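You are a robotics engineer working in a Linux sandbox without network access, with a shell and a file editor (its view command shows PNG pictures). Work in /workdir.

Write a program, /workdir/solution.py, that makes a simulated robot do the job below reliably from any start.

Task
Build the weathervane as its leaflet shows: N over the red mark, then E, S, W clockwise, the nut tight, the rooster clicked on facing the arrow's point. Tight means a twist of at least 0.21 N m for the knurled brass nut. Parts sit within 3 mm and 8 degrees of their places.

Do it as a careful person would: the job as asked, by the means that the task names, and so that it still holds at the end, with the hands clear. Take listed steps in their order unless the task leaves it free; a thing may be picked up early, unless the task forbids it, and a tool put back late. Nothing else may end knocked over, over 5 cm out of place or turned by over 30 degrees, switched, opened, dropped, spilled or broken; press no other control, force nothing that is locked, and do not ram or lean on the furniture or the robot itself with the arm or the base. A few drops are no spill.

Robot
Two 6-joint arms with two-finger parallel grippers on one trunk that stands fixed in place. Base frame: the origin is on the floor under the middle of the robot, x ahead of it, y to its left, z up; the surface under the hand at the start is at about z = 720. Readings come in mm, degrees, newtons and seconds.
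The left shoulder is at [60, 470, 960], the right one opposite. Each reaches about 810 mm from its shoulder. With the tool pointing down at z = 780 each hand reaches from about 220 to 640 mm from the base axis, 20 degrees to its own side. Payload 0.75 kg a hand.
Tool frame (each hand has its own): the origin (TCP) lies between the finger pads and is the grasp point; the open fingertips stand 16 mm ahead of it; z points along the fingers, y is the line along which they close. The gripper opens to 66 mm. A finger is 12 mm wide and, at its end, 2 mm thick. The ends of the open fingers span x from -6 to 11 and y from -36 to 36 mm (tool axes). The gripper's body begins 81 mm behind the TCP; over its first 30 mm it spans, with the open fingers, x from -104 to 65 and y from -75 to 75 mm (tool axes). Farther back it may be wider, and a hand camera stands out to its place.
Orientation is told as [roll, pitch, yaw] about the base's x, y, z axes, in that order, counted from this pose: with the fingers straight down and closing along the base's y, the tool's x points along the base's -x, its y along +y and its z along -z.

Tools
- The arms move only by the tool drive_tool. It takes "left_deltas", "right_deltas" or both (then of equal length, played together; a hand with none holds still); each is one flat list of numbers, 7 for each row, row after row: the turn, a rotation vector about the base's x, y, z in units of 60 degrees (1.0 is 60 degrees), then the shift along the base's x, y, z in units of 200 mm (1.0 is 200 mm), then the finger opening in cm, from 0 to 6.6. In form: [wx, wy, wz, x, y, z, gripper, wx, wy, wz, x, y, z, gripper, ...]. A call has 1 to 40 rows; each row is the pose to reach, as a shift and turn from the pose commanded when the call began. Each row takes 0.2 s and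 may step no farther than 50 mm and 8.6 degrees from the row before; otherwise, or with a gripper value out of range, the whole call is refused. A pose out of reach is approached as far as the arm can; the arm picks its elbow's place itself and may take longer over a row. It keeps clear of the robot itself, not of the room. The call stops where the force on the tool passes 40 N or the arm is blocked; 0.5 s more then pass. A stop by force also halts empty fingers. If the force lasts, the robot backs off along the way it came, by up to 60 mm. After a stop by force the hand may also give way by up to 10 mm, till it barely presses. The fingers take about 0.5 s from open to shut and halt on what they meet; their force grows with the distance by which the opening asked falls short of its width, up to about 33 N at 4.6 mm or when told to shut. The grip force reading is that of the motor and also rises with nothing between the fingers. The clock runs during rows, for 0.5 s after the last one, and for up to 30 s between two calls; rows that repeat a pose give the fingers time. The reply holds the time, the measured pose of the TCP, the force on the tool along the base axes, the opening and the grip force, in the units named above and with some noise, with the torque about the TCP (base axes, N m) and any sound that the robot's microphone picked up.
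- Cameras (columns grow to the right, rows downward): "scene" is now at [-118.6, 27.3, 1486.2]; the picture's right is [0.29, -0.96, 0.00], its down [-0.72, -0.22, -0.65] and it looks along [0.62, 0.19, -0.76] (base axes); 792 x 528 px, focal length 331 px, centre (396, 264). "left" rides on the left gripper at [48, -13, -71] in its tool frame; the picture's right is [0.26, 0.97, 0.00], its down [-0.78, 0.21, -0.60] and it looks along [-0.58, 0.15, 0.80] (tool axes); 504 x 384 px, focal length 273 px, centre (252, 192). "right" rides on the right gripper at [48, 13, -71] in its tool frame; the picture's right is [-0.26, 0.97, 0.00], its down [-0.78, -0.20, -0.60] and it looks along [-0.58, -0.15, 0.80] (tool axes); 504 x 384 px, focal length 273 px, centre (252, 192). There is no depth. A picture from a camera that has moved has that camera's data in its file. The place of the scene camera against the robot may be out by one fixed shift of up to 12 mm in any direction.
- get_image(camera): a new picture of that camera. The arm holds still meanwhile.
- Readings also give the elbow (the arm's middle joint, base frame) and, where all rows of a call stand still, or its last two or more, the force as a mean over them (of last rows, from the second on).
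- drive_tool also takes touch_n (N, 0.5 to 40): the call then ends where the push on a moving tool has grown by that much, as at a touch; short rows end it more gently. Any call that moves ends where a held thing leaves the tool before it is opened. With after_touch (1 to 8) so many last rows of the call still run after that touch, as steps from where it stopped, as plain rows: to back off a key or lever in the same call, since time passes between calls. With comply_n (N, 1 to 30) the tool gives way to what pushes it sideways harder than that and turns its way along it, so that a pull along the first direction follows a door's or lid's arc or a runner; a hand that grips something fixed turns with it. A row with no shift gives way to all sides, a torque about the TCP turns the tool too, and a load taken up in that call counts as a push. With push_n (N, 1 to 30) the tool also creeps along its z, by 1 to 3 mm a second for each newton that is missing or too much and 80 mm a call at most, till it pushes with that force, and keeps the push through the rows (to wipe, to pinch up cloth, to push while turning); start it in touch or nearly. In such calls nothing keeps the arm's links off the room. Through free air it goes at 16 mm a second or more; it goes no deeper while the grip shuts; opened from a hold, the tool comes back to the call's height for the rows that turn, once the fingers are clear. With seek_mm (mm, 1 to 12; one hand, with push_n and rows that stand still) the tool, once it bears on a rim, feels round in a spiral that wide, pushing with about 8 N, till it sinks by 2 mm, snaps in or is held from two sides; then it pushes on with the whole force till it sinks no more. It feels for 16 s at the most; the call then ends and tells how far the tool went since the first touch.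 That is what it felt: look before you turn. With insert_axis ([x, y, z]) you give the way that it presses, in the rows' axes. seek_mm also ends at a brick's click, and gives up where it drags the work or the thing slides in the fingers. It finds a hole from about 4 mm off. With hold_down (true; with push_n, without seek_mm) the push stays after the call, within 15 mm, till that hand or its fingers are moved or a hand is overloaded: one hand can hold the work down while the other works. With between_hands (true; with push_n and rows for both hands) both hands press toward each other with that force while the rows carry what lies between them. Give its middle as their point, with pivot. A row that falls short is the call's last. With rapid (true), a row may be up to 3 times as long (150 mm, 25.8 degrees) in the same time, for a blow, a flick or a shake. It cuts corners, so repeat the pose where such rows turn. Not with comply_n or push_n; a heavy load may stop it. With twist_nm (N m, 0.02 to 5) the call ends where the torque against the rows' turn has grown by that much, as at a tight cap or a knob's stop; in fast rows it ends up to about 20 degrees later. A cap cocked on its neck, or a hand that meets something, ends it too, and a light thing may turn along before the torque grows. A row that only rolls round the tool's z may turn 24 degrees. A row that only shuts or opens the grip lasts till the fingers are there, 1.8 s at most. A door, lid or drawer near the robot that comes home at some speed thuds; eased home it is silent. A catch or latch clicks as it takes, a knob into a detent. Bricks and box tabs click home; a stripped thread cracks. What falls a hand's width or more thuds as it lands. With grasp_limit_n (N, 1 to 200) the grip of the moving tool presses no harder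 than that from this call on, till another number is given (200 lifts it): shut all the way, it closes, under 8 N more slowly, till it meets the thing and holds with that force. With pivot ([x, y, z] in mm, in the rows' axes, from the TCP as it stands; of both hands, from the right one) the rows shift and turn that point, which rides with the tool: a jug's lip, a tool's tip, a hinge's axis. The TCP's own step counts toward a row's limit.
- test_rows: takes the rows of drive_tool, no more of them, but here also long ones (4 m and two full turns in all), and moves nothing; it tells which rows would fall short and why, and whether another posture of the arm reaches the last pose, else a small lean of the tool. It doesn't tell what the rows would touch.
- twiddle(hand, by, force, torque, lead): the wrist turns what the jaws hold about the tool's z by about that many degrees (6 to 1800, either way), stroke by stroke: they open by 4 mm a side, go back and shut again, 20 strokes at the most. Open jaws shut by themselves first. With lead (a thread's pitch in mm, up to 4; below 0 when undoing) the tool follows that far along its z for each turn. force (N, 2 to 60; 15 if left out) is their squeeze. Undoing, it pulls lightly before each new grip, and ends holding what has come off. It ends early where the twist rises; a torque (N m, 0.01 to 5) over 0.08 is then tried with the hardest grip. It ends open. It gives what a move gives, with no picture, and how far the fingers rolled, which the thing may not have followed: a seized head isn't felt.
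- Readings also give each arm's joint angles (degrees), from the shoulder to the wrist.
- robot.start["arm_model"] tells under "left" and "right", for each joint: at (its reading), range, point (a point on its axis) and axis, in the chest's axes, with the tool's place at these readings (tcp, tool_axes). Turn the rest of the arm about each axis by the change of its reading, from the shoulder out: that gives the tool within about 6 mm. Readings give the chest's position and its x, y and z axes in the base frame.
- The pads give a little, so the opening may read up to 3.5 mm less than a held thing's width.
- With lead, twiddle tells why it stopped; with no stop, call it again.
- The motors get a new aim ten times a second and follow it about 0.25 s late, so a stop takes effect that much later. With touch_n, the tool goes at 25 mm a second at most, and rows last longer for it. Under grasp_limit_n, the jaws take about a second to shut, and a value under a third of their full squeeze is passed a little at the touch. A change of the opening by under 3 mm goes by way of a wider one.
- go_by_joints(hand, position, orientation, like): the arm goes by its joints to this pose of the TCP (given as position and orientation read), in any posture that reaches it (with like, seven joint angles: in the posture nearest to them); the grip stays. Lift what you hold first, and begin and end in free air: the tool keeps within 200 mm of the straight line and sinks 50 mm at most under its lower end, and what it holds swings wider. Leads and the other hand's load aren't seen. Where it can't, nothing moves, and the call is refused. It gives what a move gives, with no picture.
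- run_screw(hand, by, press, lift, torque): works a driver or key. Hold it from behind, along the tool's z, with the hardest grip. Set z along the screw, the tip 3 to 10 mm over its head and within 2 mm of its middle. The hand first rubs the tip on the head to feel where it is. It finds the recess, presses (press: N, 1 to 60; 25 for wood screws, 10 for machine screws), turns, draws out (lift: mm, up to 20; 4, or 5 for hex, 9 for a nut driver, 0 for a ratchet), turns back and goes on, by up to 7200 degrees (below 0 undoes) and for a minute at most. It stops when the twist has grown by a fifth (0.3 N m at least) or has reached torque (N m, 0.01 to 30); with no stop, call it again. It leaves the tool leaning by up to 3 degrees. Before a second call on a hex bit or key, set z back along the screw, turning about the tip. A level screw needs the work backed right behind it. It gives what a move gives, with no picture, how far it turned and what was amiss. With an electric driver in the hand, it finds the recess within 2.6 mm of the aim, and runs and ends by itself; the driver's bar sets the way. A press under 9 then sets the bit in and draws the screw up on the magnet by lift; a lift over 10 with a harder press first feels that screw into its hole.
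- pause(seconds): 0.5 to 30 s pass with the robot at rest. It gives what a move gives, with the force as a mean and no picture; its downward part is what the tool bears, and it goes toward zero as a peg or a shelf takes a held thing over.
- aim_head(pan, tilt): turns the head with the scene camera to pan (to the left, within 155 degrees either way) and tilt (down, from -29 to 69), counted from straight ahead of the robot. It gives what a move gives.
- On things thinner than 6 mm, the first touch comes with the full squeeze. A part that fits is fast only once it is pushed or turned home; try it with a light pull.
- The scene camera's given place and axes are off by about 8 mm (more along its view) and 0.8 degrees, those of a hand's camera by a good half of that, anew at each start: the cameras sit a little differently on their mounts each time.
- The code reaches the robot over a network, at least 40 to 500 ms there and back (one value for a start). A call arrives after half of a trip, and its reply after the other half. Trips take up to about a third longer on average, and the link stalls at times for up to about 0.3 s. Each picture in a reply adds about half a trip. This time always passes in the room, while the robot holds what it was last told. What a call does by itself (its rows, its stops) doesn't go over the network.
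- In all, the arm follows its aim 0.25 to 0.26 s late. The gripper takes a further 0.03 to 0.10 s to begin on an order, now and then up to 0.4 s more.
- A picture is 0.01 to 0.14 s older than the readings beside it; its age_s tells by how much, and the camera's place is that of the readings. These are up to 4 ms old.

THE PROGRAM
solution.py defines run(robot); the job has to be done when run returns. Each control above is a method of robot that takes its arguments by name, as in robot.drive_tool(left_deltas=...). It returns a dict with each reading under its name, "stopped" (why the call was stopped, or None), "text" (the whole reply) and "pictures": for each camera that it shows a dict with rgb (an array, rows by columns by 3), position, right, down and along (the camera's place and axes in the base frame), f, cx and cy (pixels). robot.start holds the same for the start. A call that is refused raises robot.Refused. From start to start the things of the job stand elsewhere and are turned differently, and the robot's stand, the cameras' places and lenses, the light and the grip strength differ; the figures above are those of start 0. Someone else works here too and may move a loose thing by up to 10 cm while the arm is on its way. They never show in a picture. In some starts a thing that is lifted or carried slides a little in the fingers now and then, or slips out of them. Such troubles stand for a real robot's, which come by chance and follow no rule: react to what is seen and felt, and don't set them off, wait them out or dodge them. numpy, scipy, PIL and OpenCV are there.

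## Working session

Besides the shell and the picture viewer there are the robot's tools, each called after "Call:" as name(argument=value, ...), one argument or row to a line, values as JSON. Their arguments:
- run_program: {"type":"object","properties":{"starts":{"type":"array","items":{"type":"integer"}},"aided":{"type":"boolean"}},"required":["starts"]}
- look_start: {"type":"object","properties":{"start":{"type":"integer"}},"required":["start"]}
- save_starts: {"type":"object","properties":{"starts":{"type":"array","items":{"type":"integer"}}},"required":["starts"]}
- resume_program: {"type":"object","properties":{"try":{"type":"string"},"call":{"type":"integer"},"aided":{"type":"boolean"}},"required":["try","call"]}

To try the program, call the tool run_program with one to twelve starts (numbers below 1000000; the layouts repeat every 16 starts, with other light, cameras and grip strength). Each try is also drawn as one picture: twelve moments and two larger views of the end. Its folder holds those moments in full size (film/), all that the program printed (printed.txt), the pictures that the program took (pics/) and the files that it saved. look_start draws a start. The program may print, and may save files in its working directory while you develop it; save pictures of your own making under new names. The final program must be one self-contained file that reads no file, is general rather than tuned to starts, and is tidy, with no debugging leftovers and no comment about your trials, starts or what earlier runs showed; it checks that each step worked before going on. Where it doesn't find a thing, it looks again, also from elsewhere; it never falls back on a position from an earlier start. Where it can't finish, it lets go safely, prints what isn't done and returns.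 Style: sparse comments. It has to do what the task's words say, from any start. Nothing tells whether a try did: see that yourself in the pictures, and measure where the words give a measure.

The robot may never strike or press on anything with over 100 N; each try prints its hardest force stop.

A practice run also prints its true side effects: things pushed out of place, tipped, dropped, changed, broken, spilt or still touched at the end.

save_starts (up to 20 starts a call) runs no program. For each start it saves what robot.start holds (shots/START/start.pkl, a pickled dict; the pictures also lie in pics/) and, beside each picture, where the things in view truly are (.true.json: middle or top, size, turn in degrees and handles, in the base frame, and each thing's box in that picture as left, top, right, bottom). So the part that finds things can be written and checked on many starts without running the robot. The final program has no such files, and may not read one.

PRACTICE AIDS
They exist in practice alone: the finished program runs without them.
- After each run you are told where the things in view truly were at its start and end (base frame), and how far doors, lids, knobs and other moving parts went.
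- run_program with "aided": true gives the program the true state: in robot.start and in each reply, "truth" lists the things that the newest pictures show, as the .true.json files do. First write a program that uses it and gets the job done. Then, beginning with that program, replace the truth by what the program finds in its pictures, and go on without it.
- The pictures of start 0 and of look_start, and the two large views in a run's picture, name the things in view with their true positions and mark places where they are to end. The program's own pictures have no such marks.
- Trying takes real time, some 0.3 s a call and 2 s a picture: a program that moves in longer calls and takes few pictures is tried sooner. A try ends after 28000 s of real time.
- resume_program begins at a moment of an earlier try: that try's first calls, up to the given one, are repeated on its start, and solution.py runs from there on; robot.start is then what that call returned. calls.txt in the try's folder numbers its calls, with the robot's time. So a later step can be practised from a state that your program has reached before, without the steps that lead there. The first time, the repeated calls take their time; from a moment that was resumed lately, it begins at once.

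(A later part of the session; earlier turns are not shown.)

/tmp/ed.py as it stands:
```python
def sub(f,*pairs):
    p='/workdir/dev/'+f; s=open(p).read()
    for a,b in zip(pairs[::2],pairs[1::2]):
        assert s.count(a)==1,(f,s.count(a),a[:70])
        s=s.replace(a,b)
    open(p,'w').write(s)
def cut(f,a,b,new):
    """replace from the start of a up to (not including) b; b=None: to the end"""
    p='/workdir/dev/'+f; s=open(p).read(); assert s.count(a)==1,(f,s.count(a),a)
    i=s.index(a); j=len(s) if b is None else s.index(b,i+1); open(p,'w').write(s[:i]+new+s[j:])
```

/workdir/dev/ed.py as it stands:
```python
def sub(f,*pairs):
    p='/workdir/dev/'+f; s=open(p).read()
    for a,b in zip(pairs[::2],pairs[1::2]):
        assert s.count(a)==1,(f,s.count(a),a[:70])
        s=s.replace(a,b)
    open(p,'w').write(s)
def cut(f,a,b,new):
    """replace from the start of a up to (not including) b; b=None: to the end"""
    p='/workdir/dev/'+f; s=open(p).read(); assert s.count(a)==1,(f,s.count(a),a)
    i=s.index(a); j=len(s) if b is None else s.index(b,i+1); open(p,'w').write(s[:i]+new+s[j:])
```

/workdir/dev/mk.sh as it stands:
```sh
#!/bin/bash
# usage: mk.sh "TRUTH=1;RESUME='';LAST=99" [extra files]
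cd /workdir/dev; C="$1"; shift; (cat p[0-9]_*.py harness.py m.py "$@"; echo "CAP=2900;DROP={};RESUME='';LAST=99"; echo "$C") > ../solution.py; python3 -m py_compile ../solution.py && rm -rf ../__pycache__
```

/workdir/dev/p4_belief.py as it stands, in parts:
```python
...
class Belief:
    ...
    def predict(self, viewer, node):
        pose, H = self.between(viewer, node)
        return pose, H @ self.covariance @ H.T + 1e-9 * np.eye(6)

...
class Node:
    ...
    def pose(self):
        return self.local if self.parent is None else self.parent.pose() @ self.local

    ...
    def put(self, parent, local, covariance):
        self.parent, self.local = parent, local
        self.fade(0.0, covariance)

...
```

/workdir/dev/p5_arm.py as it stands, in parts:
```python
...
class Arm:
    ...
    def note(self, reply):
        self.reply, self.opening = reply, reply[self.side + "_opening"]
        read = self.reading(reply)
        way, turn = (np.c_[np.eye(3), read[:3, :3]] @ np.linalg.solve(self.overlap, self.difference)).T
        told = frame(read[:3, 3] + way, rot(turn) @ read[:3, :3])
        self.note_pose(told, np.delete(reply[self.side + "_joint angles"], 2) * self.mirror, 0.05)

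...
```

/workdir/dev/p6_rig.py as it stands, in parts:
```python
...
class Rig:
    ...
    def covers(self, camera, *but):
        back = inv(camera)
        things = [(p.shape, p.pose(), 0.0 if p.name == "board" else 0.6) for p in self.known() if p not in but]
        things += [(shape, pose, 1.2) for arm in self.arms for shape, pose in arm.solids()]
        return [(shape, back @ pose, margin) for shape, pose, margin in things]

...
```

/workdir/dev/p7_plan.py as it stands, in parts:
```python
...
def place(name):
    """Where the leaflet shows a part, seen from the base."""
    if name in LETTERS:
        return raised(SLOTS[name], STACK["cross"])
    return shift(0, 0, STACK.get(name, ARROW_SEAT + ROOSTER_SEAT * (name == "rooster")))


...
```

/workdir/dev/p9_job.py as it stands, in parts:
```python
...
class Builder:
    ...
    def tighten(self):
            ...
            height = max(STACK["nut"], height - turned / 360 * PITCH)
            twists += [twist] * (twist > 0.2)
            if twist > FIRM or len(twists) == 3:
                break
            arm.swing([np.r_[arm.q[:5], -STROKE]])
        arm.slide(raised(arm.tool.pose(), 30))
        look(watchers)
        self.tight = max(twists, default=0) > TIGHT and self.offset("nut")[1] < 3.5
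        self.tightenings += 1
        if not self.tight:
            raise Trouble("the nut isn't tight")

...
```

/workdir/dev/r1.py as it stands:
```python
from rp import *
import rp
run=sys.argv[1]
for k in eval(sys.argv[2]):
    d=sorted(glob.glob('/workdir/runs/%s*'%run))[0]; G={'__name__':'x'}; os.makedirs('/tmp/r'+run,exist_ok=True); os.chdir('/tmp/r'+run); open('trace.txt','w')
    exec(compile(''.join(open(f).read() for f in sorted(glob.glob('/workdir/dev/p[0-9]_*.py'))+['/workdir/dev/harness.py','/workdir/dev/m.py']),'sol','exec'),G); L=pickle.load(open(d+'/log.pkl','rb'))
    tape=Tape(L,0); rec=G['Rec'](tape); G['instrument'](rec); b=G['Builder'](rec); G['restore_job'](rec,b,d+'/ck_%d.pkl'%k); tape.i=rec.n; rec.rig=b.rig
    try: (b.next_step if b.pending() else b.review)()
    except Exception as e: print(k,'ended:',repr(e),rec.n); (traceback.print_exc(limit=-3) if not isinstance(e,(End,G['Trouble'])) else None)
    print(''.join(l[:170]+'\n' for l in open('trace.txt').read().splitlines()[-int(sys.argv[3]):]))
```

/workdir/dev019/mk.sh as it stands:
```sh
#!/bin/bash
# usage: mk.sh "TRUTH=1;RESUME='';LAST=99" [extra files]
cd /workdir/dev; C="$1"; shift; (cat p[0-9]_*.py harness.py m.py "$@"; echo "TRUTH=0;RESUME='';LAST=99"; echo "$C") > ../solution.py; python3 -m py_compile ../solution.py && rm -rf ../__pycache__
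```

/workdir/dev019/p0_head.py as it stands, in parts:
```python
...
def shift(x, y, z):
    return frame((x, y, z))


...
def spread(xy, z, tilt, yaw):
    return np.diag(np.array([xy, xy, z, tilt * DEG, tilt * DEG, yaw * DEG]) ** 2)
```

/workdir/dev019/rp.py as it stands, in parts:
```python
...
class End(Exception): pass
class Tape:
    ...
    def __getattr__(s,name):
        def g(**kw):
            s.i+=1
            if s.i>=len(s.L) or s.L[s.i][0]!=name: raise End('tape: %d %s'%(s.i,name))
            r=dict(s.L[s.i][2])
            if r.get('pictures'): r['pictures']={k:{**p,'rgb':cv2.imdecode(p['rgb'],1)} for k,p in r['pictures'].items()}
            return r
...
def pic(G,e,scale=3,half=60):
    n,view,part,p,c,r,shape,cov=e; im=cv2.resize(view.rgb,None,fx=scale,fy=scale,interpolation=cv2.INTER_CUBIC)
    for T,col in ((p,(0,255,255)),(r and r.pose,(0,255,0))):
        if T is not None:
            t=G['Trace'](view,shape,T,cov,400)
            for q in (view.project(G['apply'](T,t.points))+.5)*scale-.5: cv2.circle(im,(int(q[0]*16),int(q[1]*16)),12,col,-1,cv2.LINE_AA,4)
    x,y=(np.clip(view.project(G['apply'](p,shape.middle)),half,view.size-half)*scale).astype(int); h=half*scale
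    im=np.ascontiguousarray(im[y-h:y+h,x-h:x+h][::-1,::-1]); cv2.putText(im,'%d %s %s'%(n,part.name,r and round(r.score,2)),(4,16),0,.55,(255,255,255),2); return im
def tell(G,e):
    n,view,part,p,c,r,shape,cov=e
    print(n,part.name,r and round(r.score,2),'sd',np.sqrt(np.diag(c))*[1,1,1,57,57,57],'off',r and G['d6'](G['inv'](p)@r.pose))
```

```bash
cd /workdir/dev; export OMP_NUM_THREADS=1; python3 - <<'E'
from ed import *
sub('rp.py',"""            s.i+=1
            if s.i>=len(s.L) or s.L[s.i][0]!=name: raise End('tape: %d %s'%(s.i,name))
""","""            if s.i+1>=len(s.L): raise End('tape: %d %s'%(s.i,name))
            if name!='get_image' and s.L[s.i+1][0]=='get_image': return dict(next(x[2] for x in s.L[s.i::-1] if x[0]!='get_image'))
            s.i+=1
            while name=='get_image' and (s.L[s.i][0]!=name or s.L[s.i][1]!=kw):
                if s.L[s.i][0]!=name: [a.note(s.L[s.i][2]) for a in s.rig.arms]
                s.i+=1
""")
sub('r1.py',"rec.rig=b.rig\n","""rec.rig=tape.rig=b.rig; F=[]; f0=G['Rig'].fit
    def fit(self,cam,view,part,*a,**kw):
        p,c=self.belief.predict(cam,part); cov=self.covers(cam.pose(),part,*(a[5] if len(a)>5 else ())); r=f0(self,cam,view,part,*a,**kw); F.append((tape.i,view,part,p,c,r,kw.get('shape') or (a[3] if len(a)>3 else part.shape),cov)); return r
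    G['Rig'].fit=fit
""")
open('r1.py','a').write("""    if len(sys.argv)>4:
        S=eval('F['+sys.argv[4]+']'); [tell(G,e) for e in S]; ims=[pic(G,e,3,int(sys.argv[5])) for e in S]; ims+=[ims[0]*0]*(-len(ims)%4); cv2.imwrite('/workdir/pics/a.png',np.vstack([np.hstack(ims[i:i+4]) for i in range(0,len(ims),4)])[...,::-1])
""")
E
(timeout 500 python3 r1.py 019_start4 "[8]" 0 0:12 60 2>&1 | cut -c1-170 | tail -14 > /tmp/o1 ) & (timeout 500 python3 r1.py 019_start5 "[2,5,7,9,13,14]" 3 > /tmp/o2 2>&1); wait; cat /tmp/o1 /tmp/o2 | cut -c1-200
```

```text
[337 1191s 4r] RAISE the fingers didn't get the nut 

316 base 0.69 sd [1.3 1.3 0.6 0.2 0.2 1.5] off [-0.7  1.  -1.3  0.6  0.4  0.1]
316 base 0.69 sd [0.8 0.8 0.5 0.2 0.2 1.1] off [-0.2  0.8  0.   0.3  0.2  0.1]
316 nut 0.8 sd [ 0.5  0.4  0.8  0.3  0.3 14.9] off [-1.7 -0.9 -2.5 -4.8  2.4 -1.5]
316 base 0.64 sd [0.3 0.2 0.3 0.1 0.1 0.3] off [-0.1  0.2 -0.1  0.1  0.1 -0. ]
320 base 0.54 sd [1.3 1.3 0.6 0.2 0.2 1.5] off [-1.1  0.3 -1.9 -0.5  0.6  0.2]
320 base 0.66 sd [0.8 0.8 0.4 0.1 0.1 1.1] off [-0.6 -0.2 -0.7  0.4  0.2 -0. ]
320 base 0.53 sd [0.7 0.7 0.5 0.2 0.2 0.9] off [-0.9  0.5 -1.5  0.2  0.2 -0.1]
320 nut 0.58 sd [ 0.5  0.5  0.8  0.3  0.3 14.9] off [-0.3 -0.1  4.2 -0.3  1.2 -6. ]
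320 base None sd [0.2 0.3 0.3 0.1 0.1 0.3] off None
320 base 0.7 sd [0.6 0.6 0.4 0.1 0.1 0.3] off [-0.1 -0.2  0.2  0.1  0.1  0. ]
320 nut 0.79 sd [1.  1.8 0.6 1.3 1.4 5.9] off [-2.3 -0.4 -6.9 -3.4  1.9 -7.2]
320 base 0.64 sd [0.2 0.2 0.3 0.1 0.1 0.2] off [-0.   0.1 -0.1  0.1  0.  -0. ]
[123 426s 6r]  thread True [-0.7  0.3  1.  -0.1  0.3  0.5] [-1.4, -1.2, -0.4] T(0 0 20 y1 l0)
[128 427s 7r]   see (0.0 0.0 20.0 y-180.0 l0.0) R.van:68 L.van:78 R.bas:66 R.cup:84 R.rod:65 L.bas:76 L.cup:90 L.rod:72 (0.4 0.8 20.6 y-179.7 l0.4) T(0 0 20 y1 l0)
[128 427s 7r] mounted cupola [0.9 0.6 0.5] T(0 0 20 y1 l0)

5 ended: Trouble("the left arm can't reach there") 208
[206 582s 1r] took cross L5 w24 x0(0.5) open 23.7 L.cro:64 L.sma:- err [ -2.9   0.3 -27.7]
[208 582s 1r]  lifted L.cro:18 in hand [ -0.7  -3.9 -27.8  -4.7   0.4  -0.1] 23.7
[208 582s 1r] RAISE the left arm can't reach there 

7 ended: Trouble("the nut can't be lined up") 296
[294 738s 10r]   see (3.2 -6.3 220.3 y6.3 l1.2) L.van:24 R.van:58 L.bas:22 L.nut:- L.rod:30 R.bas:58 R.nut:38 R.rod:18 (46.1 -124.7 171.7 y15.2 l60.3) T(0 0 176 y11 l0)
[296 738s 11r]   see (46.1 -124.7 171.7 y15.2 l60.3) L.van:16 R.van:60 L.bas:13 L.nut:- L.rod:7 R.bas:61 R.nut:37 R.rod:47 (45.0 -123.2 166.2 y15.3 l60.5) T(0 0 170 y-17 
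[296 738s 11r] RAISE the nut can't be lined up 

9 ended: Trouble('the N has shifted too far in the fingers') 439
[438 1104s 6r] MOVED E true [347.0, 76.0, 911.0] yaw -76.0 tilt 1 z [885.0, 936.0] from [345.0, 77.0, 924.0]
[439 1104s 7r]   see (-102.5 3.6 -6.9 y-0.9 l17.1) L.van:58 R.van:- L.cro:56 L.N:7 R.cro:78 R.N:54 (-106.3 4.7 -21.6 y-1.8 l20.4) T(0 67 4 y-89 l0)
[439 1104s 7r] RAISE the N has shifted too far in the fingers 

13 ended: Trouble("the right arm can't reach there") 536
[534 1273s 2r] took arrow R25 w18 x0(0.8) open 15.9 R.arr:73 R.roo:- err [-12.6  -1.1 -24. ]
[536 1273s 2r]  lifted R.arr:27 in hand [  1.3   0.3 -27.1   0.8   0.4   0.2] 15.9
[536 1273s 2r] RAISE the right arm can't reach there 

14 ended: Trouble("the right arm can't reach there") 598
[596 1454s 1r] took rooster R20 w6 x0(-0.3) open 5.7 R.roo:67 err [-11.7   0.2 -26.2]
[598 1454s 2r]  lifted R.roo:34 in hand [  2.1   0.6 -28.7   0.2  -0.1  -0.3] 5.7
[598 1454s 2r] RAISE the right arm can't reach there 
```

View /workdir/pics/a.png

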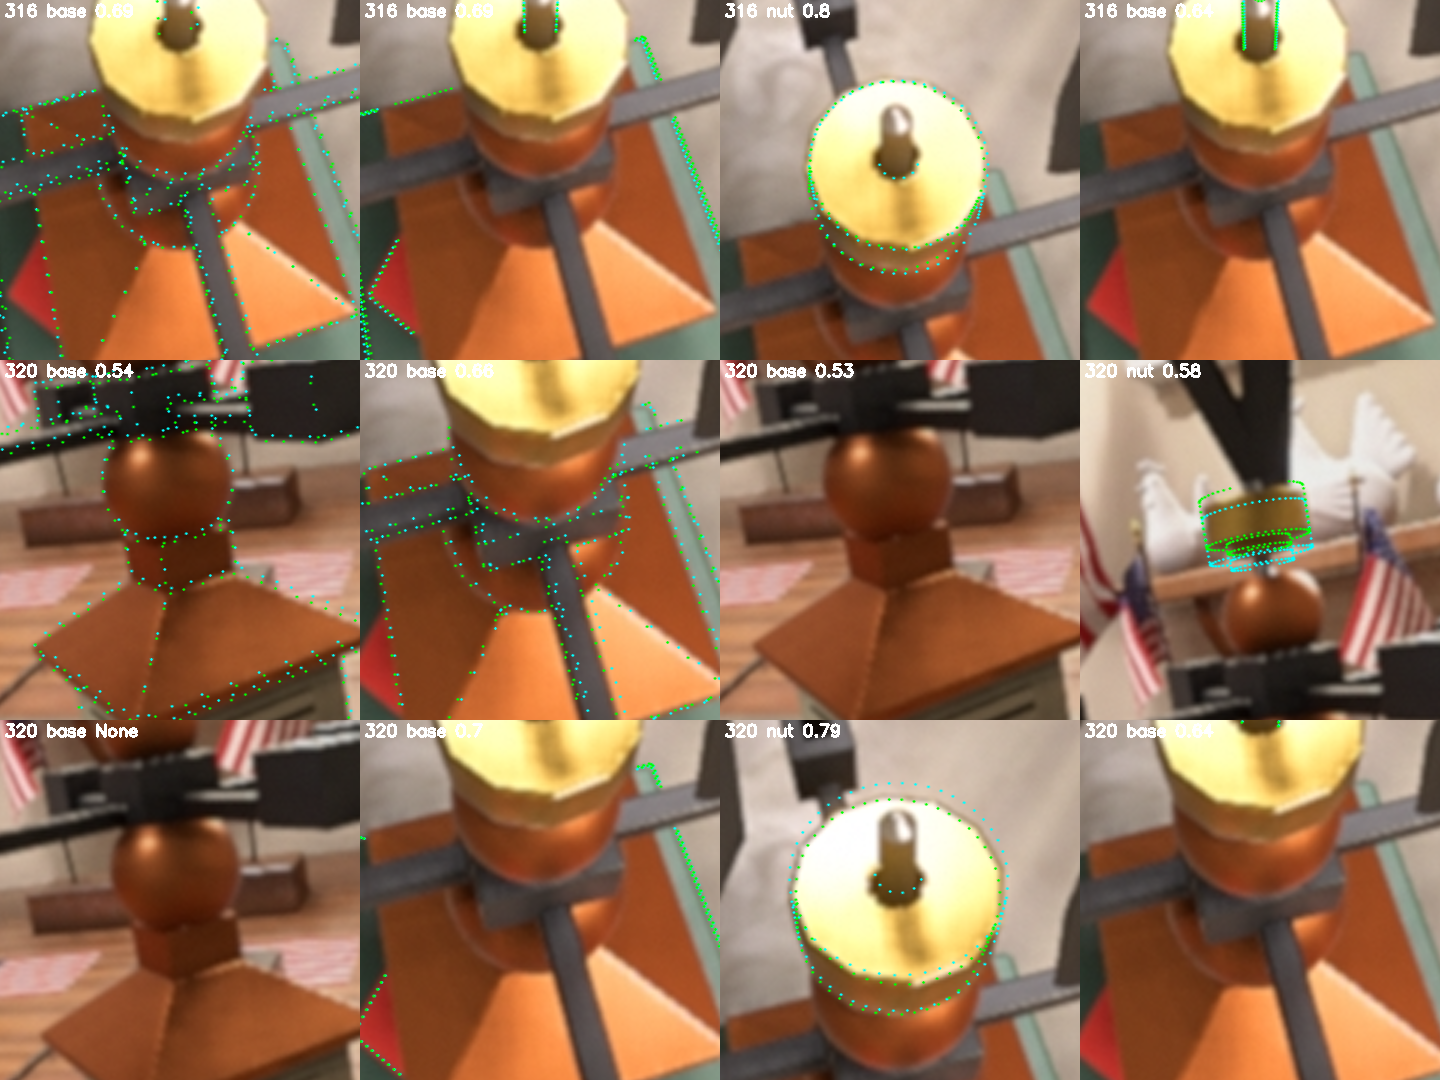

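```bash
cd /workdir/dev; python3 - <<'E'
from ed import *
sub('p9_job.py','''        self.tightenings += 1
''','''        self.tightenings += 1
        nut.put(base, place("nut") if self.tight else shift(0, 0, height), spread(0.3, 0.7, 0.3, 15))
''')
E
./mk.sh "RESUME='';LAST=99"
```

```text
(no output)
```

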